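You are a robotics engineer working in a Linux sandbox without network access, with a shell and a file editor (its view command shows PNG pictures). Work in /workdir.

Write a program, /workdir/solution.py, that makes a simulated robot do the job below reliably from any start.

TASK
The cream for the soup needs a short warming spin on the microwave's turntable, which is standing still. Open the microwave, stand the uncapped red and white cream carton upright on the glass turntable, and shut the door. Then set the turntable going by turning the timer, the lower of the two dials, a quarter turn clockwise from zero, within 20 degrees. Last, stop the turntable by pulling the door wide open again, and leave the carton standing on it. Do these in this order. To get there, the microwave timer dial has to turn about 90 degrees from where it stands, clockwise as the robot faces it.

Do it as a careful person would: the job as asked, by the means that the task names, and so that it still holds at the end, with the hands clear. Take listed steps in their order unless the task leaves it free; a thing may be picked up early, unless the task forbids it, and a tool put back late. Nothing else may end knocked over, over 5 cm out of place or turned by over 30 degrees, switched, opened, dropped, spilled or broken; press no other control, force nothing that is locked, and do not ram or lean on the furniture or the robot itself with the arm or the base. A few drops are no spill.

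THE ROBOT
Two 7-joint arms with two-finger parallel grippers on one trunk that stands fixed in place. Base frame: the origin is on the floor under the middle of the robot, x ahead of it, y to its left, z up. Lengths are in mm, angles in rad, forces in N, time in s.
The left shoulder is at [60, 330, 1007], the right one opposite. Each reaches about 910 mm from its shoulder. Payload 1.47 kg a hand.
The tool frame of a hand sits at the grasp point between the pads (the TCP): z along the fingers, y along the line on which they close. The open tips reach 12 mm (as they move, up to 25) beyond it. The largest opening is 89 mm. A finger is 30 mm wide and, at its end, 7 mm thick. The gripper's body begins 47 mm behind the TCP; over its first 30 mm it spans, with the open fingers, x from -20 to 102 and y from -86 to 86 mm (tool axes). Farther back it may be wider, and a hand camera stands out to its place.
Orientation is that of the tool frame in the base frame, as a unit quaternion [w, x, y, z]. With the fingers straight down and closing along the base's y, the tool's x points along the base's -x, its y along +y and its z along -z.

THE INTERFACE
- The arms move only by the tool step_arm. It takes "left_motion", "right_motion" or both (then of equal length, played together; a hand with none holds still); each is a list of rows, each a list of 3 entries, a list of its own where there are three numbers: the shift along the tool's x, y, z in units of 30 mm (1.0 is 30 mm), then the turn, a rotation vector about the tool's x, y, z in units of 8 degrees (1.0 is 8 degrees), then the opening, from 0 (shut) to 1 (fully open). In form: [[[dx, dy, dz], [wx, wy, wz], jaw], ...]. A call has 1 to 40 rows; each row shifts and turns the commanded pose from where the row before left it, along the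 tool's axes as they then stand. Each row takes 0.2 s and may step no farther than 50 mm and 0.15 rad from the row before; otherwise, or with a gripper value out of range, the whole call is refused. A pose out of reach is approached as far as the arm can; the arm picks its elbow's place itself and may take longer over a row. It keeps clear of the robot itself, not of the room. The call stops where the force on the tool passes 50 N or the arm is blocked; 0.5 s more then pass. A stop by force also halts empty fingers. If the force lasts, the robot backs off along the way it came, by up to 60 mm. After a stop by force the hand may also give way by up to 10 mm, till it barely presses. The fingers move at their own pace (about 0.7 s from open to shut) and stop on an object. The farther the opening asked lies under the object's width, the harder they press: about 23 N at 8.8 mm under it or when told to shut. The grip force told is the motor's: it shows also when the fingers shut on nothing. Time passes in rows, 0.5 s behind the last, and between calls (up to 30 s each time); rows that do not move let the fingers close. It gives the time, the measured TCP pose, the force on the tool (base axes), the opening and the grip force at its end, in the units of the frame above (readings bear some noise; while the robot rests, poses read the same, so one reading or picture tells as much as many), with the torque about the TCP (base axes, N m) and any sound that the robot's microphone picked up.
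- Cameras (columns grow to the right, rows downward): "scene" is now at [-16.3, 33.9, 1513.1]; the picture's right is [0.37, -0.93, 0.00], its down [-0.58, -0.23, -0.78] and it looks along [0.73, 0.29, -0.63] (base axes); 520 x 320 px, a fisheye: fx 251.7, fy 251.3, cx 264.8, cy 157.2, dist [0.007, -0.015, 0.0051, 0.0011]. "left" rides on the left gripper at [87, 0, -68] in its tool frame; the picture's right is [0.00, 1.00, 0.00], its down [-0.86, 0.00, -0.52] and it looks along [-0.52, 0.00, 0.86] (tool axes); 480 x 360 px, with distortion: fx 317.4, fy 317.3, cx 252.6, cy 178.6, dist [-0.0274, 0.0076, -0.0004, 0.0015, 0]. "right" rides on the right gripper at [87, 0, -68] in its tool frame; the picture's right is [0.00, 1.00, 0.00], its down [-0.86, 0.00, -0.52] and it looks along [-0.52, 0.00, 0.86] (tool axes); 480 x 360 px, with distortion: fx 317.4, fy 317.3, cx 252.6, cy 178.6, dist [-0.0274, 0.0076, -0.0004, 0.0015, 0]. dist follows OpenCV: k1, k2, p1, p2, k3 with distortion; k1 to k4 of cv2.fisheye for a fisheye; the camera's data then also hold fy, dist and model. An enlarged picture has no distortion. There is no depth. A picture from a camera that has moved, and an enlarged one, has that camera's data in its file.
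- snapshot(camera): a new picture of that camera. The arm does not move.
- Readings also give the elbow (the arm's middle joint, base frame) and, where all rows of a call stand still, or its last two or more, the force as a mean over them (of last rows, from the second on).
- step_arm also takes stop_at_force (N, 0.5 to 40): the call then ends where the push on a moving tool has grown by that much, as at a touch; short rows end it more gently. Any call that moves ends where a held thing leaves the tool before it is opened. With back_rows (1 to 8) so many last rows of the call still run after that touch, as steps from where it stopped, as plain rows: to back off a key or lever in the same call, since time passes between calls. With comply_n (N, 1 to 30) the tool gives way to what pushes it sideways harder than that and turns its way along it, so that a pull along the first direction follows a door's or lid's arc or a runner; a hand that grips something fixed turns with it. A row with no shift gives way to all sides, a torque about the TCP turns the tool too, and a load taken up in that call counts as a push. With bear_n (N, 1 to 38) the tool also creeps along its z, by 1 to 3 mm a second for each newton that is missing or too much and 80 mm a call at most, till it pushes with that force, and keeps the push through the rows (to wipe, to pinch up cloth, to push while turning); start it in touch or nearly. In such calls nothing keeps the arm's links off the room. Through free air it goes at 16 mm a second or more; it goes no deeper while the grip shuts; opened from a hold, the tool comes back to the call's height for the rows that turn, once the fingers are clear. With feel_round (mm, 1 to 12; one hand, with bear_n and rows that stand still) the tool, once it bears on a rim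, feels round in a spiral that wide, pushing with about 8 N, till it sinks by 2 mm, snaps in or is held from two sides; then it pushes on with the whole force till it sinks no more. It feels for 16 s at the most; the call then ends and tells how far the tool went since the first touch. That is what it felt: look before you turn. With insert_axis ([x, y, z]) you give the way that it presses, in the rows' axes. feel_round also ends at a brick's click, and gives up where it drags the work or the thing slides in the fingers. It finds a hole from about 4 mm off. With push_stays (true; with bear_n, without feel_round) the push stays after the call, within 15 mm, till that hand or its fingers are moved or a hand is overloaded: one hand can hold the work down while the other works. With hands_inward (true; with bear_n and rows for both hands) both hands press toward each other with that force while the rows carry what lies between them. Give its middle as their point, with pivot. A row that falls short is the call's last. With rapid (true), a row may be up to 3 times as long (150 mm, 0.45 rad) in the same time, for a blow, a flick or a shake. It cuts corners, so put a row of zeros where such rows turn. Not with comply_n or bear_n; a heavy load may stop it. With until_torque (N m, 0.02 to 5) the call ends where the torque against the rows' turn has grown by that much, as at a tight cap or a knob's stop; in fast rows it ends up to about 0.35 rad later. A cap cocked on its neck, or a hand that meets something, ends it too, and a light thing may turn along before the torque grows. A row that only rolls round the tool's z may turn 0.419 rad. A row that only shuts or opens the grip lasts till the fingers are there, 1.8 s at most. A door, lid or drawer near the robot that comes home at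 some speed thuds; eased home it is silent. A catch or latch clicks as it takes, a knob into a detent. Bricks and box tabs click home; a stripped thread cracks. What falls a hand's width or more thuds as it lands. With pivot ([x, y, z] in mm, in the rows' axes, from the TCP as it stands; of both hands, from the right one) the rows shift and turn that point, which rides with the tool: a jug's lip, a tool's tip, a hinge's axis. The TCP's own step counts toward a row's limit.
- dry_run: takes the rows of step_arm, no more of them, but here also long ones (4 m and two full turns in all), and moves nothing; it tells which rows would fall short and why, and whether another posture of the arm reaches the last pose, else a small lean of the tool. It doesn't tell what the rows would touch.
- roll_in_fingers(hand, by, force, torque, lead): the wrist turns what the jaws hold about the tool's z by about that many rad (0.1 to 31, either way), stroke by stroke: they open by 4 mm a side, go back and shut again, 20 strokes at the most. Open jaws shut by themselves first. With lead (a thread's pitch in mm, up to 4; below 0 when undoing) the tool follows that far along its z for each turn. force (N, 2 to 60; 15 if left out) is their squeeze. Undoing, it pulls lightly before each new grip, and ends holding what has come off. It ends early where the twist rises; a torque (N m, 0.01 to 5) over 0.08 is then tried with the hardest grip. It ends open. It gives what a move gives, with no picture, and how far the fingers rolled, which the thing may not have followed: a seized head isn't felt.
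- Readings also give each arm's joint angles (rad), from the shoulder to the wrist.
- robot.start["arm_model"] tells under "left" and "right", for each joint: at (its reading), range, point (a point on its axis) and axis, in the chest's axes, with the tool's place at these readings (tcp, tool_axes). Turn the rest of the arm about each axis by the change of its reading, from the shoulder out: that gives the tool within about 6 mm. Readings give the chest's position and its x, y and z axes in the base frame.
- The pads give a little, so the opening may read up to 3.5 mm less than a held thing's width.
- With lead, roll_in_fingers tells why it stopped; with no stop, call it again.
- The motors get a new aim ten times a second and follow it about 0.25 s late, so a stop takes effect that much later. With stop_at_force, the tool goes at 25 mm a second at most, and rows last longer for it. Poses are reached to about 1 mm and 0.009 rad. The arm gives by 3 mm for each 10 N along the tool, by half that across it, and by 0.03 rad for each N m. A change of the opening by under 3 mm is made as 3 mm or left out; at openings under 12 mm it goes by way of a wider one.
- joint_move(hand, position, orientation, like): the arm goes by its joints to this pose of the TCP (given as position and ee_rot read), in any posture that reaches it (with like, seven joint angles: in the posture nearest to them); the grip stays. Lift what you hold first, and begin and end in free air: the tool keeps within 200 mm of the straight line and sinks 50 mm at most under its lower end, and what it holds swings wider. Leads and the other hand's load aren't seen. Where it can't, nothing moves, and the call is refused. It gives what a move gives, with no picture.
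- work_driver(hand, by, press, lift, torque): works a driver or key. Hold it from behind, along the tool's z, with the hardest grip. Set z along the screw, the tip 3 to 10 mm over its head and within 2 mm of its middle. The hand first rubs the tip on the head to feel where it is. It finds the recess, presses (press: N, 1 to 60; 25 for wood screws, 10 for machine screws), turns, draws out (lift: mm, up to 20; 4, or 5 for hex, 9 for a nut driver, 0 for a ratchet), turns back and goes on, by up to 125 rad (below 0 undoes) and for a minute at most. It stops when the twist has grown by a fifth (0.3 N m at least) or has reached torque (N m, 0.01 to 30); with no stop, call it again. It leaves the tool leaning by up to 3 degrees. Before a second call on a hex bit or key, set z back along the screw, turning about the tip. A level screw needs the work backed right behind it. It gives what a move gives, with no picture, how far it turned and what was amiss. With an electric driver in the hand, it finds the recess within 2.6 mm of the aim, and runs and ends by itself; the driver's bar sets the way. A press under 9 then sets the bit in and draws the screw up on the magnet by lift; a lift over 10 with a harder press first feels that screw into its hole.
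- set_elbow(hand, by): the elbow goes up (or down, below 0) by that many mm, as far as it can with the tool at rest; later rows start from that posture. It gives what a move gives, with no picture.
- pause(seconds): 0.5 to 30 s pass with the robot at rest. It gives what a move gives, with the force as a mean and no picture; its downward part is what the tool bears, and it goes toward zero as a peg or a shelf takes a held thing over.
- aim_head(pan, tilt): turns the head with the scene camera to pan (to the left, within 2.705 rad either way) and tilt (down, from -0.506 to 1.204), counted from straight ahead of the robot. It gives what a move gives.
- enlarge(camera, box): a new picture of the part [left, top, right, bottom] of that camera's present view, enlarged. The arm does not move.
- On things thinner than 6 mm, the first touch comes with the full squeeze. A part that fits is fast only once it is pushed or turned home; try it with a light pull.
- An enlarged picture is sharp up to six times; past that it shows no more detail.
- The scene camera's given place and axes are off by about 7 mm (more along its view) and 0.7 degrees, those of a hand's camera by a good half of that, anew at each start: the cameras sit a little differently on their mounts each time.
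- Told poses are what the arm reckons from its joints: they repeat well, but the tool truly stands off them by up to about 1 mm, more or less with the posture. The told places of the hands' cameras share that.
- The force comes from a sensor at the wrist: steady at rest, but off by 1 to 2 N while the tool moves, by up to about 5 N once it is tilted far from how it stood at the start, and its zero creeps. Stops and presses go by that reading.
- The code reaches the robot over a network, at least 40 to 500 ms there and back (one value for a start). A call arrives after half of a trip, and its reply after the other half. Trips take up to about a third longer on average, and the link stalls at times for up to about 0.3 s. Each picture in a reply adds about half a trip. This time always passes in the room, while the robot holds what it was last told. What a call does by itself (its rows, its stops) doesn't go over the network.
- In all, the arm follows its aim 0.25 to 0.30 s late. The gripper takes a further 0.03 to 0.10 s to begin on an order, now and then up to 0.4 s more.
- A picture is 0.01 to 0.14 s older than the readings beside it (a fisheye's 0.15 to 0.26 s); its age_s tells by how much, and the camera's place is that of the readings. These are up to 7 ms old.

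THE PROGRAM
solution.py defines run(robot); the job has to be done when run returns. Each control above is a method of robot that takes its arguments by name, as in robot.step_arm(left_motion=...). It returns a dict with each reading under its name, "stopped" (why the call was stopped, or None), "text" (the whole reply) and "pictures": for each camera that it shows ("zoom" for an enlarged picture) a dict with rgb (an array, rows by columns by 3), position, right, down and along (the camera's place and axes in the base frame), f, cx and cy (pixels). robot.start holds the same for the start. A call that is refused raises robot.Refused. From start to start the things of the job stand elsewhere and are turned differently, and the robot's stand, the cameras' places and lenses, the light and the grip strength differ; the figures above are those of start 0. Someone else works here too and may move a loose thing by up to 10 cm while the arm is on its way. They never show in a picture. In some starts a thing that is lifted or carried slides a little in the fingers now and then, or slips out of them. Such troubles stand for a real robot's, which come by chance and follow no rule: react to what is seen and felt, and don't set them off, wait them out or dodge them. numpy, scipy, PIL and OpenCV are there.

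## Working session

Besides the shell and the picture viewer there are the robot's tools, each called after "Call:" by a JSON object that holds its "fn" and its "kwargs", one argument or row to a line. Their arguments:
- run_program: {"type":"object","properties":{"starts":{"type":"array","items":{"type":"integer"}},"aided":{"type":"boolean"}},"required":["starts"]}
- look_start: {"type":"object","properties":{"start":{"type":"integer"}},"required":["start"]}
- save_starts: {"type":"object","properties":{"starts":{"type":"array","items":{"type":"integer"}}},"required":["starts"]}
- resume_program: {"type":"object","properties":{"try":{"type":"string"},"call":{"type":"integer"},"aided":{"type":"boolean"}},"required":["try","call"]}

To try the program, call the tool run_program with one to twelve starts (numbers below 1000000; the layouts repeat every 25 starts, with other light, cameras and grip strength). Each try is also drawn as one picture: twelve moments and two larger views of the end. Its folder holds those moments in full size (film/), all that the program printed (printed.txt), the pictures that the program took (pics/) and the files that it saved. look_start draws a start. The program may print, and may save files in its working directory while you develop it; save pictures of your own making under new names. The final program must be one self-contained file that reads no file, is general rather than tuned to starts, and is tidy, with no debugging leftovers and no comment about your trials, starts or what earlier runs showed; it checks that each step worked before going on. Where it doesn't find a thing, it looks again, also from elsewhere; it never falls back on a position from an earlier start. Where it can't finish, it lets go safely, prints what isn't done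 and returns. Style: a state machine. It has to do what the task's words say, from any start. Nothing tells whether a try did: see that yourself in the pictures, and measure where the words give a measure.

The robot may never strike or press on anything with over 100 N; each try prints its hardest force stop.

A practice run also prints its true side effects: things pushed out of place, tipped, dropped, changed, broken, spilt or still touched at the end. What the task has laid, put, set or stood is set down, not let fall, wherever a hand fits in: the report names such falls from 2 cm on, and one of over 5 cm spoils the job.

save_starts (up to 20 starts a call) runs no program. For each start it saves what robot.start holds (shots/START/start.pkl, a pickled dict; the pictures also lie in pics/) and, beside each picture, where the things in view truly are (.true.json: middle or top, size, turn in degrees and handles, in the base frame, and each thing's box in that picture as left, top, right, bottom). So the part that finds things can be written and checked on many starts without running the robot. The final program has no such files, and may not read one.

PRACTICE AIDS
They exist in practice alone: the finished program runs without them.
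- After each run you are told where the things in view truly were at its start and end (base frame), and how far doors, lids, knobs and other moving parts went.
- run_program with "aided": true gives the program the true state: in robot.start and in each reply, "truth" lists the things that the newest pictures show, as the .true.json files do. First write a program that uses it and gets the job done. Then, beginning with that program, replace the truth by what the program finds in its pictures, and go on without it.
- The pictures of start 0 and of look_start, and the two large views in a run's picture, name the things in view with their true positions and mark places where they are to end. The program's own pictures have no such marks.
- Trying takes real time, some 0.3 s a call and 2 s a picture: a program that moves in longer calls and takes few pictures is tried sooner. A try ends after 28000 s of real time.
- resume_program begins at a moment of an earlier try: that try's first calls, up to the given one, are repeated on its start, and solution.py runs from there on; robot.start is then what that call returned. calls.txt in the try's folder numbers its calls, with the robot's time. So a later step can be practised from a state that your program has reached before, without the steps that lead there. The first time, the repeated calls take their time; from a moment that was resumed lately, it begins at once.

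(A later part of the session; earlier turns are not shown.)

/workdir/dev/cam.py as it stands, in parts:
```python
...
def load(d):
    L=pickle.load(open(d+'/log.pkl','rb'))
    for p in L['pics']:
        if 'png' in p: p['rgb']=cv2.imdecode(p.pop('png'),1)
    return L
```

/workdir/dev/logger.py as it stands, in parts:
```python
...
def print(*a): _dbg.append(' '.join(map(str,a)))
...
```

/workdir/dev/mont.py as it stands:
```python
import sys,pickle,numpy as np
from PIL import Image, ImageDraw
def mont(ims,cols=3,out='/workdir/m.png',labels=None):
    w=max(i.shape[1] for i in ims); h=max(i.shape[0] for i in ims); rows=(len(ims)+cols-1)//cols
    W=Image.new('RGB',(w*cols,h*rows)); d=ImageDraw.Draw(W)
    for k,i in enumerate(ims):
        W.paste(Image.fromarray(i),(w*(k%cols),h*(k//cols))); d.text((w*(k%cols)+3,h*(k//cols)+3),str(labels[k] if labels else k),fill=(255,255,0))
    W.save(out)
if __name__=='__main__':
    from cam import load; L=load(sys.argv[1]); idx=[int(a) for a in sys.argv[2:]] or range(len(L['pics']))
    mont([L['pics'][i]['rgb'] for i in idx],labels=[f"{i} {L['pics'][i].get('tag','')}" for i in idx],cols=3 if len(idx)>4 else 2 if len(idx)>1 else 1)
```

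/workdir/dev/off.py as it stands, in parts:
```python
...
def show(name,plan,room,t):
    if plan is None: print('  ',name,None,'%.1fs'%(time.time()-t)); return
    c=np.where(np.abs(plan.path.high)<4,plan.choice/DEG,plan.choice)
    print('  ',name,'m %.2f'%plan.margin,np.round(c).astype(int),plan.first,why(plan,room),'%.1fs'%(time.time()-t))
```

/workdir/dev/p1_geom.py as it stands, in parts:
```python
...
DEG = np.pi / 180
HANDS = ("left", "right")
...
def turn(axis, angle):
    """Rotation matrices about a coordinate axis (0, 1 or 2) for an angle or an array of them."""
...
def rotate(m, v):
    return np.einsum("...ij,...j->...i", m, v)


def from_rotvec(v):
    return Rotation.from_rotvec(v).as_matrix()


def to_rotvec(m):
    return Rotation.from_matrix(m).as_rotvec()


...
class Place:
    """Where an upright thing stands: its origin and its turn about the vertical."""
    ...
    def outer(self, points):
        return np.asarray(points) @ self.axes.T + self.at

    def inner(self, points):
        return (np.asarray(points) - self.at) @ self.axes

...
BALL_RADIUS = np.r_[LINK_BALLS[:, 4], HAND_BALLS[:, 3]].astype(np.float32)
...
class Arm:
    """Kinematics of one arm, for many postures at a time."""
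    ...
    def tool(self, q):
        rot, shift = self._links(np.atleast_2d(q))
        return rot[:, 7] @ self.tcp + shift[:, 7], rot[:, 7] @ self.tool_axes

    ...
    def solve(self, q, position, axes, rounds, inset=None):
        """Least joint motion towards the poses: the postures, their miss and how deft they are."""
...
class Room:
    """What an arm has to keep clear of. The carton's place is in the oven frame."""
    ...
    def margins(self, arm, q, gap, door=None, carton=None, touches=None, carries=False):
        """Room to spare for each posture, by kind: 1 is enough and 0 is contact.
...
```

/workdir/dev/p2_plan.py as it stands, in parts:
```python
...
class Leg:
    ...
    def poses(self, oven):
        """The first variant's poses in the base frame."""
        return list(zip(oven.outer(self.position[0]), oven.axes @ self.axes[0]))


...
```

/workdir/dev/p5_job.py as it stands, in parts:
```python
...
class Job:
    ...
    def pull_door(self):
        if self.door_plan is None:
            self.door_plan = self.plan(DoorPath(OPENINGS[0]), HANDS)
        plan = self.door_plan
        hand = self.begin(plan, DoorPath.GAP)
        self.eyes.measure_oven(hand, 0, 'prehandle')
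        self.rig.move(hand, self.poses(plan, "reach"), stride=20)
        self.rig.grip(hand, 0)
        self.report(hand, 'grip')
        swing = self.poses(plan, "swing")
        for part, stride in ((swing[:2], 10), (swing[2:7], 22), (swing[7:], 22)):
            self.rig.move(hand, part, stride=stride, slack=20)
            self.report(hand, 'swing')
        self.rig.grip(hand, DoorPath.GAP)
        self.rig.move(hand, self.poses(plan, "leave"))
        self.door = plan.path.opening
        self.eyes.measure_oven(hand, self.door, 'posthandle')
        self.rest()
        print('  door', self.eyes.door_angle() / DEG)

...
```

```bash
cd /workdir; cat dev/off.py; python3 - <<'E'
import sys,glob,pickle; sys.path.insert(0,'dev')
exec(open('dev/p1_geom.py').read())
np.set_printoptions(precision=2,suppress=True,linewidth=220)
rows=[]
for d in sorted(glob.glob('runs/00[78]_*')):
    L=pickle.load(open(d+'/log.pkl','rb'))
    prev=L['start']; arms={h:Arm(prev,h) for h in HANDS}
    for c,kw,r in L['log']:
        if c.startswith('joint_move'):
            h=kw['hand']; A=arms[h]
            q=np.array(r[h+'_joint angles']); like=np.array(kw['like']); q0=np.array(prev[h+'_joint angles'])
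            def feat(a,b):
                Q=np.linspace(a,b,25); P,R=A.tool(Q)
                ast=np.linalg.norm(P-np.linspace(P[0],P[-1],25),axis=1).max(); sink=min(P[0,2],P[-1,2])-P[:,2].min()
                m=Room().margins(A,Q,89)
                ang=np.linalg.norm(to_rotvec(R[0].T@R[-1])); tot=np.linalg.norm(to_rotvec(R[:-1].transpose(0,2,1)@R[1:]),axis=1).sum()
                _,_,deft=A.solve(Q,P,R,0)
                return [ast,sink,np.abs(b-a).max(),np.linalg.norm(P[0]-P[-1]),ang,tot,m['itself'].min(),m['trunk'].min(),deft.min(),deft[-1]]
            rows.append((np.abs(q-like).max(),d[-3:],h,np.array(feat(q0,like)),np.array(feat(q0,q)),np.linalg.norm(np.array(r[h+'_position'])-kw['position'])))
        prev=r
rows.sort(key=lambda r:-r[0])
for r in rows[:30]: print('%.2f'%r[0],r[1],r[2][0],r[3],r[4],'%.1f'%r[5])
ok=np.array([r[3] for r in rows[30:]]); print(ok.min(0),ok.max(0),np.median(ok,0))
print(arms['right'].low,arms['right'].high)
E
```

```text
import sys,pickle,json,time
exec(open('/workdir/dev/p1_geom.py').read()+open('/workdir/dev/p2_plan.py').read())
np.set_printoptions(precision=2,suppress=True,linewidth=200)
def layout(i):
    s=pickle.load(open(f'/workdir/shots/{i}/start.pkl','rb')); T={t['name']:t for t in json.load(open(f'/workdir/shots/{i}/pics/000_scene.true.json'))['things']}
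    ax=T['microwave timer dial']['axis']; oven=Place(np.array(T['microwave door']['pivot'][:2]+[910.]),np.arctan2(ax[1],ax[0]))
    c=T['light cream carton']; carton=Place(np.array(c['centre'][:2]+[910.]),c['yaw']*DEG).seen_from(oven)
    return s,oven,carton
def rest(arm):
    sg=1 if arm.hand=='left' else -1
    q,m,_=arm.solve(np.array([[1.2,-.5,-.5,1.5,-.3,2,-2.3]]),np.array([[230,480*sg,1300]]),aim(np.array([sg*40*DEG]),90*DEG,np.pi),30); return q[0]
def why(plan,room):
    q=plan.first[None]; out={}
    for n,leg in plan.legs().items():
        for k in range(leg.position.shape[1]):
            q,miss,d=plan.arm.solve(q,room.oven.outer(leg.position[:,k]),room.oven.axes@leg.axes[:,k],3)
            m=room.margins(plan.arm,q,leg.gap,None if leg.door is None else leg.door[k],leg.carton and (leg.carton[0][:,k],leg.carton[1][:,k]),leg.touches,leg.carries); m['deft']=(d-.05)/.1
            for a,b in m.items():
                if a not in out or b.min()<out[a][0]: out[a]=(float(b.min()),n)
    return ' '.join(f'{a}:{b[0]:.2f}@{b[1]}' for a,b in sorted(out.items(),key=lambda x:x[1])[:3])
def show(name,plan,room,t):
    if plan is None: print('  ',name,None,'%.1fs'%(time.time()-t)); return
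    c=np.where(np.abs(plan.path.high)<4,plan.choice/DEG,plan.choice)
    print('  ',name,'m %.2f'%plan.margin,np.round(c).astype(int),plan.first,why(plan,room),'%.1fs'%(time.time()-t))
3.39 t13 r [ 76.06   0.     1.17 256.19   1.76   1.79   3.02   1.8    0.12   0.12] [310.98   0.     4.38 256.26   1.76   7.5    3.03   2.07   0.17   0.21] 0.3
3.34 t13 r [ 19.26   0.     2.14 217.5    1.95   2.02   4.85   2.07   0.36   0.47] [477.51   0.     5.11 217.45   1.94   7.37   3.03   2.07   0.02   0.35] 0.6
2.12 t12 r [ 71.54   1.71   1.25 274.89   2.01   2.13   4.83   5.78   0.36   0.46] [394.78   0.     3.17 274.73   2.     4.72   4.83   2.34   0.14   0.25] 0.4
2.08 t20 r [102.13   0.     1.63 315.45   2.3    2.45   4.85   6.61   0.36   0.39] [368.7    0.     3.71 315.31   2.3    4.65   3.26   6.09   0.08   0.26] 0.2
2.04 t11 r [ 89.39   1.     1.31 348.34   2.02   2.11   4.85   6.12   0.36   0.43] [390.53   0.     3.24 348.5    2.03   4.61   4.85   4.99   0.09   0.18] 0.3
1.21 t11 r [ 31.46  10.04   1.37 105.28   0.56   0.75   7.62   3.38   0.42   0.42] [  7.13   0.     0.41 105.37   0.56   0.56   6.57   3.38   0.49   0.49] 0.4
0.81 t20 r [ 66.66   0.     0.8  296.93   1.64   1.66   5.8    4.76   0.19   0.19] [149.39   0.     1.46 297.07   1.64   1.97   4.72  -0.3    0.24   0.31] 0.4
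0.52 t11 r [29.56 13.3   0.71 92.02  1.46  1.46  8.45  5.22  0.49  0.5 ] [15.58  2.54  0.83 92.06  1.46  1.47  7.62  3.38  0.49  0.5 ] 0.5
0.46 t11 r [ 52.2    0.     1.13 307.09   0.96   0.97   8.59   5.02   0.1    0.44] [ 38.51   0.     0.7  307.38   0.96   0.96   8.59   5.02   0.1    0.39] 0.7
0.45 t13 l [ 36.88   0.     0.69 381.01   0.7    0.72   4.81   6.37   0.28   0.36] [ 43.81   0.     0.53 379.36   0.71   0.71   5.41   6.37   0.28   0.35] 1.6
0.45 rt2 r [ 41.22   0.     0.7  381.92   0.71   0.74   4.81   6.2    0.29   0.36] [ 41.44   0.     0.55 383.19   0.71   0.72   5.45   6.2    0.29   0.35] 1.5
0.45 rt9 l [ 47.45   0.     0.67 421.2    0.71   0.76   4.8    5.04   0.3    0.36] [ 53.48   0.     0.54 421.56   0.7    0.73   5.41   5.04   0.3    0.35] 0.9
0.44 rt9 r [ 30.64   0.     0.53 344.03   0.7    0.73   4.8    5.47   0.34   0.36] [ 39.82   0.     0.39 342.9    0.7    0.71   5.39   5.47   0.34   0.35] 0.7
0.44 rt0 r [ 34.84   0.     0.69 382.91   0.71   0.72   4.81   6.48   0.27   0.36] [ 46.59   0.     0.54 380.82   0.7    0.71   5.46   6.48   0.27   0.35] 2.1
0.44 rt2 r [103.09   0.     1.2  578.36   0.88   1.03   4.81   4.05   0.36   0.36] [120.2    0.     1.05 578.83   0.88   1.05   5.41   4.05   0.35   0.35] 0.3
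0.44 rt3 r [102.55   0.     1.14 563.77   0.88   1.03   4.8    3.38   0.36   0.36] [117.34   0.     0.98 562.95   0.88   1.05   5.42   3.41   0.35   0.35] 1.4
0.44 rt2 l [ 26.74   0.     0.53 330.78   0.71   0.72   4.8    7.1    0.32   0.36] [ 37.99   0.     0.43 330.46   0.71   0.71   5.43   6.65   0.32   0.35] 0.9
0.44 t13 r [ 91.4    0.     1.2  518.03   0.89   1.01   4.8    3.73   0.36   0.36] [103.64   0.     1.04 517.17   0.89   1.03   5.43   3.73   0.35   0.35] 1.2
0.44 t14 l [ 51.31   0.     0.8  418.67   0.71   0.76   4.8    5.82   0.25   0.36] [ 47.75   0.     0.66 419.5    0.71   0.73   5.42   5.82   0.25   0.35] 1.4
0.41 rt3 r [ 38.49   0.     0.56 378.29   0.71   0.75   4.8    5.45   0.34   0.36] [ 43.84   0.     0.48 377.51   0.7    0.72   5.44   5.45   0.34   0.35] 1.5
0.30 t12 r [ 86.18   0.85   1.41 198.87   1.17   1.27   7.17   5.38   0.16   0.42] [ 91.89   1.93   1.12 199.11   1.17   1.27   7.17   5.38   0.12   0.37] 0.4
0.28 t12 l [20.69  0.4   0.43 62.94  0.62  0.62  8.17  6.95  0.19  0.23] [13.07  0.    0.37 63.42  0.61  0.61  8.4   7.01  0.19  0.23] 0.3
0.25 rt2 l [ 68.37   0.     1.21 302.88   1.09   1.15   4.85   7.09   0.36   0.51] [ 51.83   0.     0.99 302.8    1.08   1.12   4.85   7.1    0.36   0.49] 0.4
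0.20 t11 r [111.12   0.     0.87 534.75   1.15   1.21   5.19   4.99   0.05   0.1 ] [106.13   0.     1.08 535.24   1.15   1.2    5.19   5.02   0.02   0.1 ] 0.5
0.18 rt9 l [ 91.77   0.     1.46 363.51   1.17   1.26   4.86   7.1    0.36   0.5 ] [ 75.59   0.     1.29 363.57   1.17   1.24   4.86   7.1    0.36   0.5 ] 0.3
0.14 rt0 r [ 74.8    0.     2.25 479.48   1.51   1.73   6.3    5.04   0.38   0.38] [ 71.54   0.     2.25 480.2    1.5    1.7    6.3    5.2    0.38   0.38] 0.6
0.14 t14 l [ 54.1    0.     1.76 480.82   1.18   1.24   7.9    4.06   0.27   0.29] [ 54.75   0.     1.78 481.52   1.18   1.23   7.9    4.29   0.27   0.29] 0.4
0.13 rt9 r [ 65.06   0.     0.88 323.65   1.5    1.53   8.03   6.91   0.38   0.38] [ 67.74   0.     0.87 323.13   1.49   1.53   8.03   6.84   0.4    0.4 ] 0.6
0.11 t12 l [ 71.99   0.     1.35 495.01   1.17   1.22   8.     2.16   0.25   0.26] [ 70.7    0.     1.32 495.16   1.17   1.2    8.02   2.15   0.25   0.25] 0.4
0.11 rt0 l [ 29.35   0.     1.86 158.39   1.31   1.44   8.77   4.7    0.25   0.25] [ 28.61   0.     1.85 159.04   1.31   1.43   8.77   4.58   0.26   0.26] 1.0
[ 0.52  0.    0.3   0.38  0.    0.01  2.96 -0.22  0.02  0.05] [127.16   1.25   2.39 658.86   3.04   3.19   8.77   7.11   0.5    0.56] [ 34.03   0.     1.1  284.29   1.04   1.08   4.85   5.8    0.35   0.36]
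[-3.05 -2.02 -3.05 -0.05 -3.05 -1.66 -3.05] [3.05 2.06 3.05 3.16 3.05 3.11 3.05]
```

```bash
cd /workdir; cat > dev/v1.py <<'E'


# ---------------------------------------------------------------- pictures

class View:
    """A picture with its camera, and the balls of the robot that may stand in its way.

    error is how far the camera sits off its told place: a shift and a turn in the axes of its mount.
    """

    def __init__(self, picture, camera, mount, error, balls):
        self.picture, self.camera, self.mount, self.error, self.balls = picture, camera, mount, error, balls
        self.axes = np.array([picture[axis] for axis in ("right", "down", "along")]).T
        red, green, blue = picture["rgb"].astype(np.float32).transpose(2, 0, 1)
        self.grey = (red + green + blue) / 3
        self.redness = np.clip(((red - green) / (red + green + 12) - 0.2) / 0.2, 0, 1)

    @property
    def position(self):
        return self.picture["position"] + self.mount @ self.error[:3]

    def pixels(self, points, error=None):
        """Columns and rows at which base-frame points show."""
        picture, error = self.picture, self.error if error is None else error
        rays = points - (picture["position"] + self.mount @ error[:3])
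        x, y, z = np.moveaxis(rays @ (from_rotvec(self.mount @ error[3:]) @ self.axes), -1, 0)
        k = picture.get("dist")
        if picture.get("model") == "fisheye":
            aside = np.hypot(x, y) + 1e-9
            angle = np.arctan2(aside, z)
            scale = angle * np.polyval([k[3], k[2], k[1], k[0], 1], np.minimum(angle * angle, 2)) / aside
            u, v = x * scale, y * scale
        else:
            u, v = x / np.maximum(z, 1e-3), y / np.maximum(z, 1e-3)
            if k is not None:
                square = np.minimum(u * u + v * v, 4)
                scale = np.polyval([k[4], k[1], k[0], 1], square)
                u, v = (u * scale + 2 * k[2] * u * v + k[3] * (square + 2 * u * u),
                        v * scale + 2 * k[3] * u * v + k[2] * (square + 2 * v * v))
        return np.stack([picture["cx"] + picture["f"] * u, picture["cy"] + picture.get("fy", picture["f"]) * v], -1)

    def shows(self, points):
        """Which of the points (n, 3) lie in the picture and not behind the robot."""
        pixels, rays, balls = self.pixels(points), points - self.position, self.balls - self.position
        length = np.linalg.norm(rays, axis=1, keepdims=True)
        depth = rays / length @ balls.T
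        aside, radius = (balls ** 2).sum(1) - depth ** 2, np.tile(BALL_RADIUS, 2)
        hidden = (aside < radius ** 2) & (depth > radius) & (depth < length)
        return ((pixels > 2) & (pixels < np.array(self.grey.shape[::-1]) - 3)).all(1) & ~hidden.any(1)


def read(image, pixels):
    """An image's values between its pixels; NaN outside it."""
    return map_coordinates(image, [pixels[..., 1], pixels[..., 0]], order=1, cval=np.nan)


def grid(*axes):
    return np.stack(np.meshgrid(*axes, indexing="ij"), -1).reshape(-1, len(axes))


def place_points(points, poses):
    """Points (m, 3) of a thing at each of the poses (n, 4: x, y, z, yaw): (n, m, 3)."""
    return points @ turn(2, poses[:, 3]).transpose(0, 2, 1) + poses[:, None, :3]


# ---------------------------------------------------------------- seeing the oven

def front_edges(M):
    """Points along the clear edges of the oven's front, each with the way to its bright side."""
    edges = []
    for name, start, end, bright, count in (
            ("window", (M['wl'], M['wb']+8), (M['wl'], M['wt']-8), (1, 0), 14), ("window", (M['wr'], M['wb']+8), (M['wr'], M['wt']-8), (-1, 0), 14),
            ("window", (M['wl']-8, M['wb']), (M['wr']+8, M['wb']), (0, -1), 18), ("window", (M['wl']-8, M['wt']), (M['wr']+8, M['wt']), (0, 1), 18),
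            ("gap", (M['gap'], 26), (M['gap'], 256), (1, 0), 18), ("foot", (-15, M['foot']), (-330, M['foot']), (0, 1), 14),
            ("panel", (-355, M['foot2']), (-445, M['foot2']), (0, 1), 8)):
        edges += [(name, (0, y, z), (0, *bright)) for y, z in np.linspace(start, end, count)]
    names, points, bright = map(np.array, zip(*edges))
    return names, points, bright

M0=dict(wl=-43,wr=-286,wb=65,wt=226,gap=-343,foot=18,foot2=18,recess=2.,gapx=1.)

def edge_points(view, oven, door, M):
    names, points, bright = front_edges(M)
    swing = np.where(np.isin(names, ("window", "foot"))[:, None, None], turn(2, -door), np.eye(3))
    camera = oven.inner(view.position) @ swing
    points[:, 0] = np.where(names == "window", M['recess'] * (((camera - points) * bright).sum(1) < 0), np.where(names=='gap',M['gapx'],0))
    usable = (camera[:, 0] < -0.25 * np.linalg.norm(camera - points, axis=1)) & ((names != "gap") | (door < 2 * DEG))
    return names, rotate(swing, points), rotate(swing, bright), rotate(swing, np.cross(bright, [1, 0, 0])), usable


def trace_edges(view, oven, door, reach, M):
    """Look for the front's edges up to reach mm from where they are expected."""
    names, points, bright, along, usable = edge_points(view, oven, door, M)
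    usable &= view.shows(oven.outer(points + 4 * bright)) & view.shows(oven.outer(points - 4 * bright))
    at, beside, ahead = (view.pixels(oven.outer(points + way)) for way in (0, bright, along))
    normal = (ahead - at)[:, ::-1] * [1, -1] / np.linalg.norm(ahead - at, axis=1, keepdims=True)
    scale = ((beside - at) * normal).sum(1, keepdims=True)
    normal, reach = normal * np.sign(scale), np.abs(scale) * reach + 1
    steps = np.arange(-np.ceil(reach[usable].max(initial=2)) - 4, np.ceil(reach[usable].max(initial=2)) + 4.1, 0.5)
    lines = at[:, None] + steps[:, None] * normal[:, None]
    profile = np.mean([read(view.grey, lines + side * normal[:, None, ::-1] * [1, -1]) for side in (-2, -1, 0, 1, 2)], 0)
    profile = gaussian_filter1d(profile, 1.5, axis=1)
    near, far = ([np.roll(profile, shift, 1) for shift in (-width, width)] for width in (2, 6))
    level = np.maximum(*far) + 10
    strength = np.where((names == "gap")[:, None], np.minimum(*far) - profile, near[0] - near[1]) / level
    strength = np.where(np.abs(steps) <= reach, np.nan_to_num(strength), 0)
    best = np.argmax(strength * (1 - 0.3 * (steps / reach) ** 2), 1)
    before, peak, after = (strength[np.arange(len(best)), np.clip(best + i, 0, len(steps) - 1)] for i in (-1, 0, 1))
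    offset = steps[best] + np.clip(0.25 * (after - before) / (2 * peak - before - after + 1e-6), -0.5, 0.5)
    found = usable & (peak > 0.08) & (before > 0) & (after > 0)
    return dict(names=names,usable=usable,found=found,points=points,pixels=at + offset[:, None] * normal,normal=normal,peak=peak,scale=np.abs(scale[:,0]))
E
cat > dev/vh.py <<'E'
import sys,glob,pickle,time,json; sys.path.insert(0,'/workdir/dev')
from cam import load
from mont import mont
from scipy.ndimage import map_coordinates, gaussian_filter1d
exec(open('/workdir/dev/p1_geom.py').read())
np.set_printoptions(precision=2,suppress=True,linewidth=220)
def runs(pat='runs/00[78]_*'):
    for d in sorted(glob.glob('/workdir/'+pat)):
        L=load(d); L['name']=d.split('/')[-1]; s=L['start']; arms={h:Arm(s,h) for h in HANDS}
        L['err']={c:np.zeros(6) for c in('scene','left','right')}; L['views']=[]
        for p in L['pics']:
            st=p['state']; balls=np.concatenate([arms[h].balls(np.array(st[h+'_joint angles']),st[h+'_finger_gap'])[0] for h in HANDS])
            if p.get('box') is None: mount=np.array([p[a] for a in('right','down','along')]).T
            v=View(p,p['cam'],mount,L['err'][p['cam']],balls); v.tag=p['tag']; v.T={t['name']:t for t in p.get('truth') or []}; L['views'].append(v)
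        if 'truth' in s:
            T={t['name']:t for t in s['truth']}; ax=T['microwave timer dial']['axis']
            L['oven']=Place(np.array(T['microwave door']['pivot'][:2]+[910.]),np.round(np.arctan2(ax[1],ax[0])/DEG/5)*5*DEG)
        yield L
def draw(v,sets):
    im=np.ascontiguousarray(v.picture['rgb']).copy()
    for uv,col in sets:
        for u in uv:
            if np.isfinite(u).all() and np.abs(u).max()<3000: cv2.circle(im,(int(u[0]*16),int(u[1]*16)),16,col,-1,cv2.LINE_AA,4)
    return im
E
cat > t.py <<'E'
exec(open('dev/vh.py').read()); exec(open('dev/v1.py').read())
ims=[];lab=[]
for L in runs():
    for v in L['views']:
        if v.tag in('oven zoom','view') and L['name'][-2:] in('t0','12','t3','t9'):
            e=trace_edges(v,L['oven'],0,12,M0)
            ims.append(draw(v,[(v.pixels(L['oven'].outer(e['points']))[e['usable']],(0,128,255)),(e['pixels'][e['found']],(255,0,0))])); lab.append(L['name'])
mont(ims,3,labels=lab)
E
python3 t.py
```

```text
(no output)
```

View /workdir/m.png

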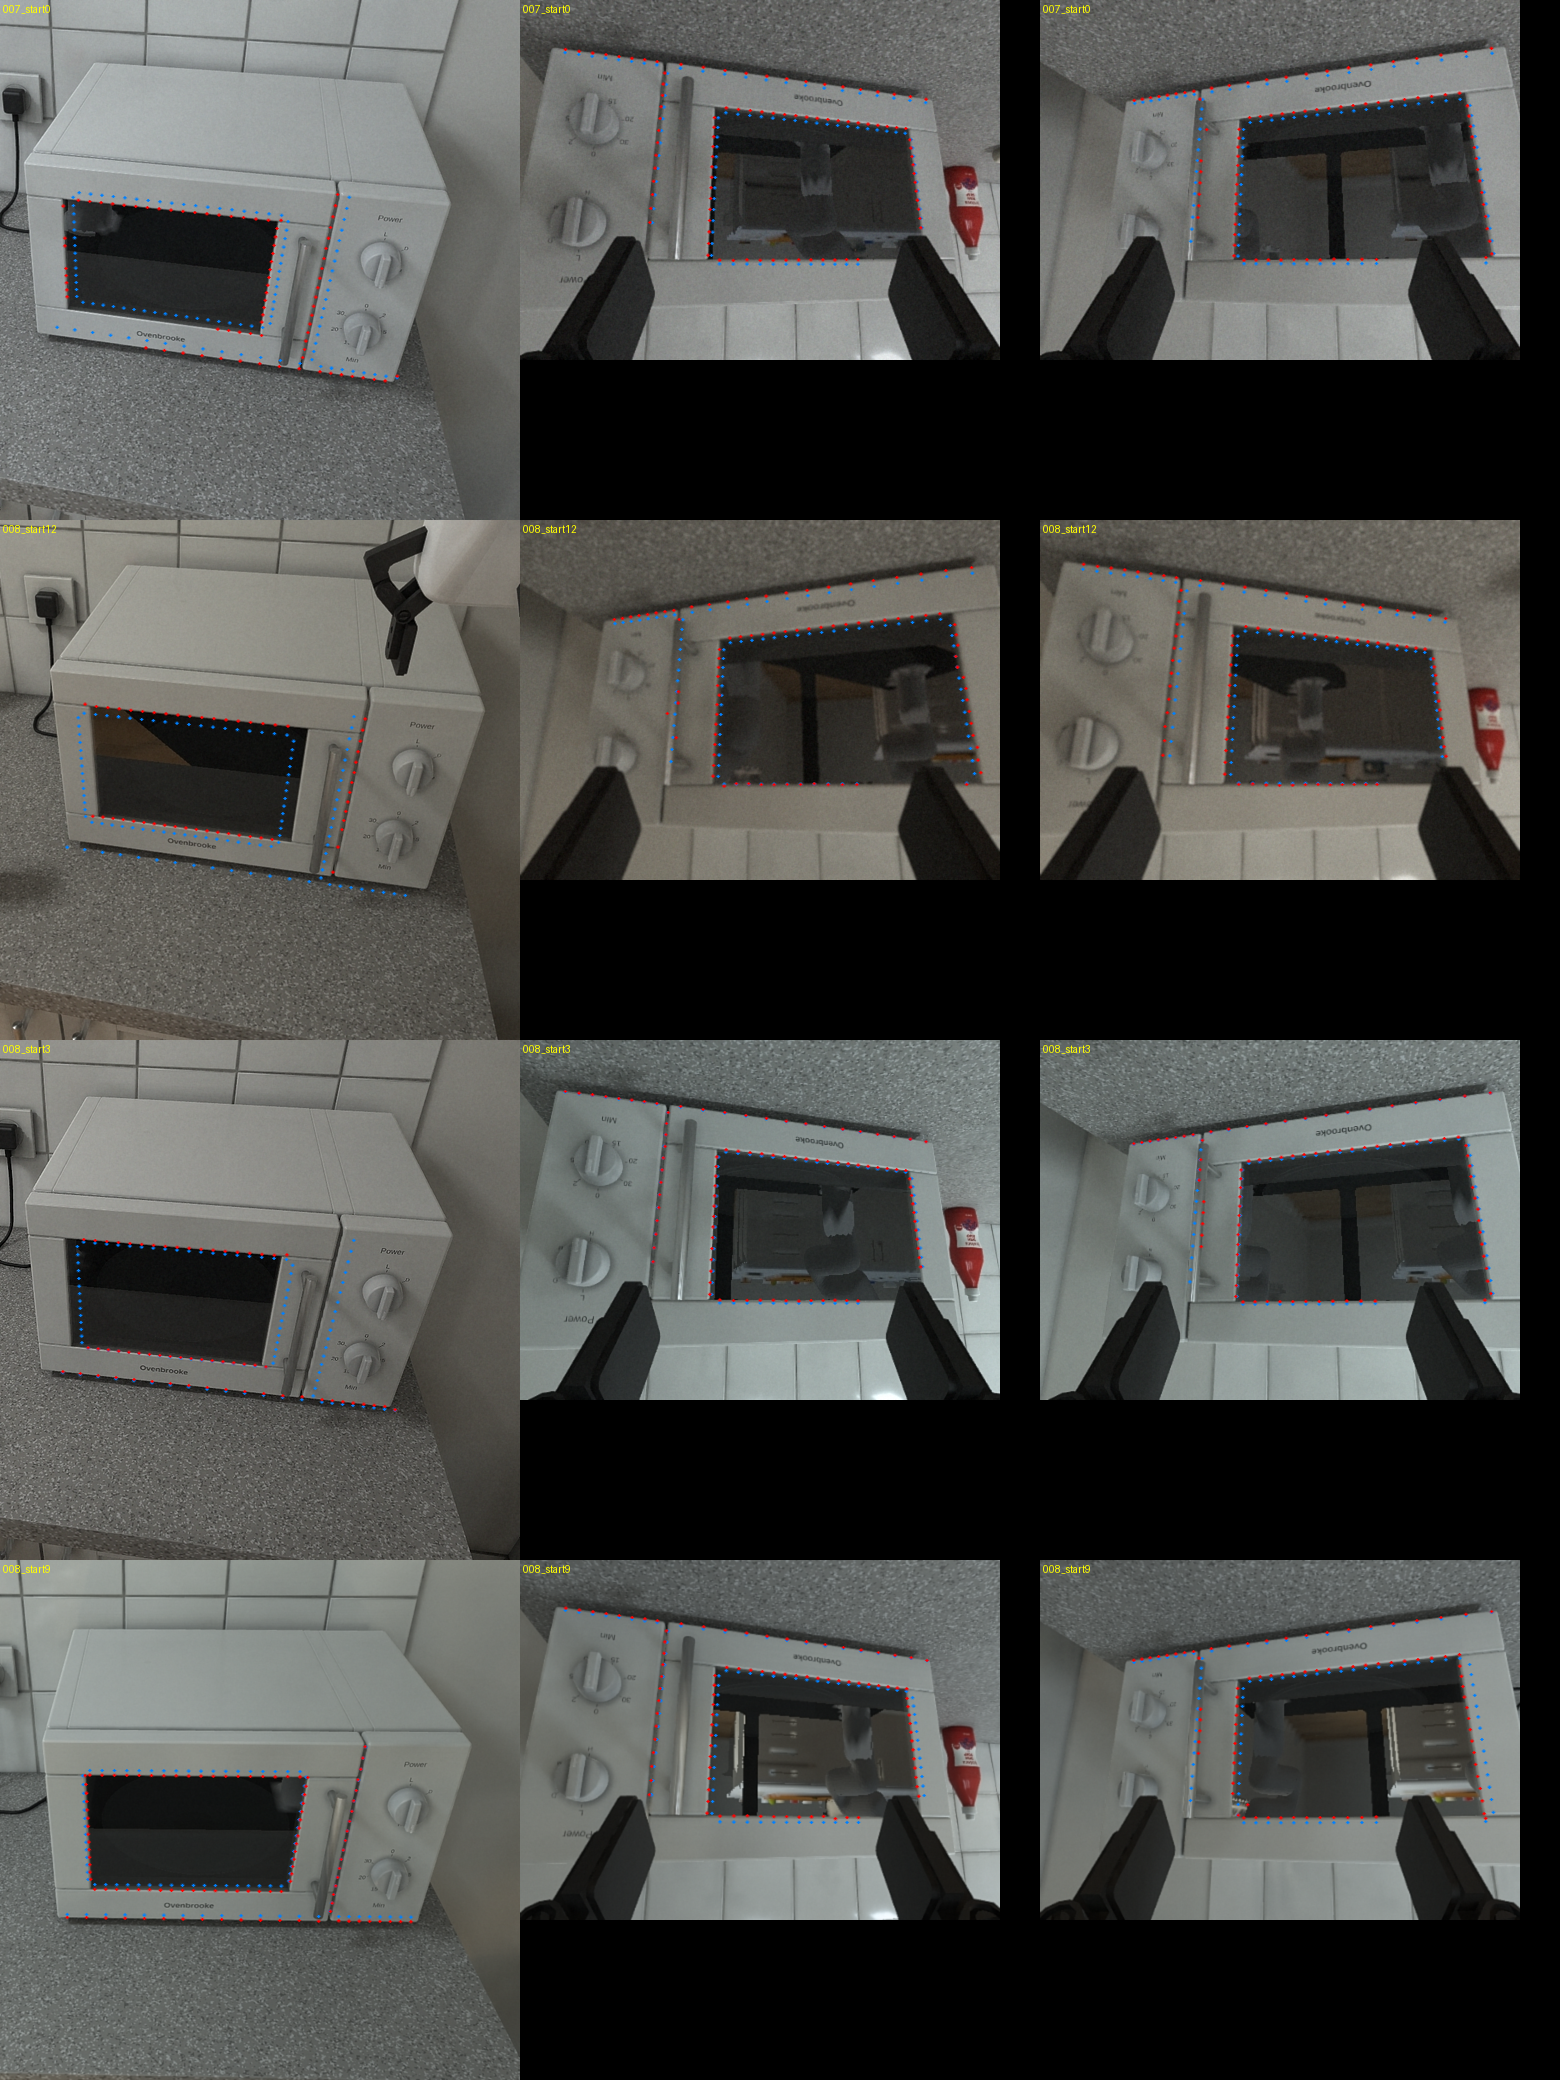

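```bash
cd /workdir; cat > t.py <<'E'
exec(open('dev/vh.py').read()); exec(open('dev/v1.py').read())
R=list(runs())
SIG={'scene':np.r_[6,6,9,[.7*DEG]*3],'left':np.r_[3.5,3.5,5,[.4*DEG]*3]}; SIG['right']=SIG['left']
def door(v): return v.T['microwave door']['now']*DEG if 'microwave door' in v.T else None
M=dict(M0); keys=list(M)
for L in R:
    L['use']=[v for v in L['views'] if v.tag in('oven zoom','view','prehandle','shut','predial') or (v.tag=='dial' and v.camera!='scene')]
for it,reach in enumerate((25,10,5,3,3)):
    H=np.zeros((len(keys),)*2); g=np.zeros(len(keys)); allr=[]
    for L in R:
        E=[(v,trace_edges(v,L['oven'],0,reach,M)) for v in L['use']]
        def res(x,M=M,raw=False):
            out=[]
            for v,e in E:
                i=['scene','left','right'].index(v.camera)
                P=edge_points(v,L['oven'],0,M)[1]
                r=((v.pixels(L['oven'].outer(P),x[6*i:6*i+6]*SIG[v.camera])-e['pixels'])*e['normal']).sum(1)
                out.append(r[e['found']] if not raw else (v,e,r))
            return out if raw else np.concatenate(out)
        x=np.concatenate([L['err'][c]/SIG[c] for c in('scene','left','right')])
        for k in range(6):
            r=res(x); w=1/(1+(r/(reach/6))**2)/1.0
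            J=np.array([(res(x+1e-4*d)-r)/1e-4 for d in np.eye(18)]).T
            A=J.T@(w[:,None]*J)+np.eye(18); x=x-np.linalg.solve(A,J.T@(w*r)+x)
        for i,c in enumerate(('scene','left','right')): L['err'][c][:]=x[6*i:6*i+6]*SIG[c]
        r=res(x); K=np.array([(res(x,{**M,k:M[k]+.01})-r)/.01 for k in keys]).T
        B=J.T@(w[:,None]*K); H+=K.T@(w[:,None]*K)-B.T@np.linalg.solve(A,B); g+=K.T@(w*r); allr.append(r)
        if it==4:
            print(L['name'],*[np.r_[L['err'][c][:3],L['err'][c][3:]/DEG] for c in('scene','left','right')])
            print('    ',[(v.tag[:5],v.camera[0],int(e['found'].sum()),int(e['usable'].sum()),round(float(np.median(np.abs(rr[e['found']]))),2)) for v,e,rr in res(x,raw=True)])
    if it>=1:
        d=-np.linalg.solve(H+1e-2*np.eye(len(keys)),g); M={k:M[k]+dd for k,dd in zip(keys,d)}
    print(it,np.median(np.abs(np.concatenate(allr))),{k:round(float(v),2) for k,v in M.items()})
print(np.sqrt(np.diag(np.linalg.inv(H))))
pickle.dump({L['name']:L['err'] for L in R},open('dev/errs.pkl','wb'))
E
time python3 t.py
```

```text
0 0.45245577984479995 {'wl': -43.0, 'wr': -286.0, 'wb': 65.0, 'wt': 226.0, 'gap': -343.0, 'foot': 18.0, 'foot2': 18.0, 'recess': 2.0, 'gapx': 1.0}
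1 0.38847208150446366 {'wl': -43.67, 'wr': -288.09, 'wb': 62.02, 'wt': 224.47, 'gap': -344.48, 'foot': 14.68, 'foot2': 14.94, 'recess': 0.35, 'gapx': 1.09}
2 0.18299640680584575 {'wl': -43.51, 'wr': -288.21, 'wb': 61.63, 'wt': 224.41, 'gap': -344.51, 'foot': 14.34, 'foot2': 14.68, 'recess': 0.27, 'gapx': 1.0}
3 0.1645770725439708 {'wl': -43.35, 'wr': -288.27, 'wb': 61.49, 'wt': 224.43, 'gap': -344.51, 'foot': 14.22, 'foot2': 14.57, 'recess': 0.32, 'gapx': 0.91}
007_start0 [ 2.17  1.56 -7.3   0.49  0.69  0.46] [-1.88  5.87 -3.85  0.02 -0.02  0.2 ] [ 0.86  1.89 -1.82 -0.02  0.15  0.2 ]
     [('oven ', 's', 104, 104, 0.07), ('view', 'r', 90, 90, 0.13), ('view', 'r', 83, 94, 0.1), ('preha', 'l', 48, 50, 0.15), ('shut', 'l', 47, 50, 0.09), ('predi', 'r', 13, 13, 0.03), ('dial', 'r', 13, 13, 0.05), ('dial', 'r', 29, 31, 0.2), ('preha', 'l', 47, 50, 0.09)]
008_start11 [-3.43 -0.26  3.99 -0.19  0.25  0.27] [0. 0. 0. 0. 0. 0.] [ 2.52 -1.58 -2.25 -0.11 -0.11  0.19]
     [('oven ', 's', 104, 104, 0.1), ('view', 'r', 81, 94, 0.18), ('view', 'r', 92, 92, 0.2), ('preha', 'r', 38, 39, 0.13), ('shut', 'r', 40, 40, 0.31), ('predi', 'r', 27, 27, 0.68), ('dial', 'r', 27, 27, 0.66), ('dial', 'r', 46, 46, 0.39), ('preha', 'r', 38, 39, 0.25)]
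008_start12 [-3.93  2.57 -3.97 -0.52 -0.73  0.26] [-3.24 -3.66 -6.21  0.11  0.43  0.18] [ 1.94  0.59  8.83  0.14 -0.09 -0.03]
     [('oven ', 's', 104, 104, 0.07), ('view', 'r', 82, 95, 0.34), ('view', 'r', 93, 93, 0.18), ('preha', 'l', 50, 51, 0.16), ('shut', 'l', 51, 52, 0.1), ('predi', 'r', 25, 25, 0.3), ('dial', 'r', 25, 25, 0.34), ('dial', 'r', 42, 43, 0.23), ('preha', 'l', 51, 52, 0.17)]
008_start13 [-6.98  9.11 -4.07  0.11  0.05  0.64] [ 1.47 -1.16  0.44  0.06 -0.03 -0.22] [-2.51 -1.26 -5.23  0.31 -0.31  0.01]
     [('oven ', 's', 104, 104, 0.14), ('view', 'r', 91, 91, 0.32), ('view', 'r', 83, 93, 0.44), ('preha', 'l', 48, 50, 0.08), ('shut', 'l', 48, 50, 0.32), ('predi', 'r', 15, 15, 0.07), ('dial', 'r', 15, 15, 0.09), ('dial', 'r', 29, 29, 0.38), ('preha', 'l', 47, 50, 0.25)]
008_start14 [-1.33  1.38  4.41 -0.06  0.14  0.19] [ 1.13  1.81 -3.37 -0.06  0.01 -0.31] [ 2.06 -0.42 -7.72  0.25 -0.18  0.16]
     [('oven ', 's', 97, 104, 0.09), ('view', 'r', 81, 93, 0.13), ('view', 'r', 90, 90, 0.19), ('preha', 'l', 41, 45, 0.09), ('shut', 'l', 42, 46, 0.23), ('predi', 'r', 13, 13, 0.13), ('dial', 'r', 13, 13, 0.17), ('dial', 'r', 30, 31, 0.16), ('preha', 'l', 40, 45, 0.16)]
008_start2 [ 3.78 -3.72  4.84  0.34  0.69  0.34] [ 2.6   1.6  -8.95  0.44  0.1  -0.31] [-0.6   0.35  3.73  0.31 -0.15  0.23]
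     [('oven ', 's', 104, 104, 0.08), ('view', 'r', 91, 91, 0.12), ('view', 'r', 87, 94, 0.13), ('preha', 'l', 47, 51, 0.13), ('shut', 'l', 47, 51, 0.11), ('predi', 'r', 14, 14, 0.03), ('dial', 'r', 13, 14, 0.03), ('dial', 'r', 29, 29, 0.34), ('preha', 'l', 46, 51, 0.09)]
008_start20 [-1.02  7.23  0.63 -0.41  0.15  0.1 ] [0. 0. 0. 0. 0. 0.] [  3.43   2.39 -10.36  -0.12   0.41  -0.13]
     [('oven ', 's', 104, 104, 0.09), ('view', 'r', 81, 93, 0.09), ('view', 'r', 90, 90, 0.18), ('preha', 'r', 41, 42, 0.17), ('shut', 'r', 40, 40, 0.15), ('predi', 'r', 21, 22, 0.41), ('dial', 'r', 21, 22, 0.37), ('dial', 'r', 46, 47, 1.2), ('preha', 'r', 40, 41, 0.13)]
008_start3 [ 6.05  7.22 -3.77  0.11  0.62  0.21] [-0.73  6.28 -1.37  0.01  0.39 -0.36] [ 0.58 -0.6  -5.45  0.01 -0.06 -0.04]
     [('oven ', 's', 104, 104, 0.09), ('view', 'r', 91, 91, 0.23), ('view', 'r', 84, 93, 0.27), ('preha', 'l', 43, 46, 0.2), ('shut', 'l', 45, 48, 0.13), ('predi', 'r', 15, 15, 0.33), ('dial', 'r', 15, 15, 0.32), ('dial', 'r', 29, 29, 0.55), ('preha', 'l', 45, 46, 0.2)]
008_start9 [  2.13   3.26 -15.21   0.41  -0.28  -0.25] [ 0.67  0.07 -2.87 -0.06 -0.29  0.23] [ 1.5   1.53 -6.78  0.06  0.43 -0.11]
     [('oven ', 's', 104, 104, 0.09), ('view', 'r', 90, 90, 0.37), ('view', 'r', 82, 93, 0.38), ('preha', 'l', 47, 51, 0.09), ('shut', 'l', 48, 50, 0.1), ('predi', 'r', 17, 17, 0.09), ('dial', 'r', 17, 17, 0.11), ('dial', 'r', 26, 26, 0.57), ('preha', 'l', 46, 50, 0.14)]
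4 0.1531635259831856 {'wl': -43.24, 'wr': -288.31, 'wb': 61.41, 'wt': 224.47, 'gap': -344.52, 'foot': 14.13, 'foot2': 14.48, 'recess': 0.33, 'gapx': 0.74}
[0.22 0.11 0.12 0.11 0.08 0.12 0.1  0.14 0.23]
real	0m18.681s
user	0m18.179s
sys	0m0.704s
```

```bash
cd /workdir; cat > t.py <<'E'
exec(open('dev/vh.py').read()); exec(open('dev/v1.py').read())
errs=pickle.load(open('dev/errs.pkl','rb'))
L=next(runs('runs/008_start11')); L['err']['right'][:]=errs[L['name']]['right']
v=L['views'][7]; st=v.picture['state']; w,x,y,z=st['right_ee_rot']; R=Rotation.from_quat([x,y,z,w]).as_matrix(); P=np.array(st['right_position'])
print(st['right_finger_gap'],(v.picture['position']-P)@R)
im=v.picture['rgb'].astype(float); im=(255*(im/255)**.55).astype(np.uint8)
big=cv2.resize(im[220:],None,fx=3.3,fy=3.3,interpolation=cv2.INTER_CUBIC)
for s in(-1,1):
    for a,b in(((15,44.5,12),(-15,44.5,12)),((-15,44.5,12),(-15,44.5,-30)),((15,44.5,12),(15,51.5,12)),((15,51.5,12),(15,51.5,-30)),((15,44.5,12),(15,44.5,-30))):
        pts=np.linspace(a,b,10)*[1,s,1]; uv=(v.pixels(pts@R.T+P)+.5-[0,220])*3.3-.5
        for u in uv: cv2.circle(big,(int(u[0]),int(u[1])),2,(255,0,0),-1)
v=L['views'][24]; im=(255*(L['views'][5].picture['rgb']/255)**.55).astype(np.uint8)
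mont([big,cv2.resize(im[220:],None,fx=3.3,fy=3.3,interpolation=cv2.INTER_CUBIC)],1)
E
python3 t.py
```

```text
88.7 [ 86.63  -0.1  -67.58]
```

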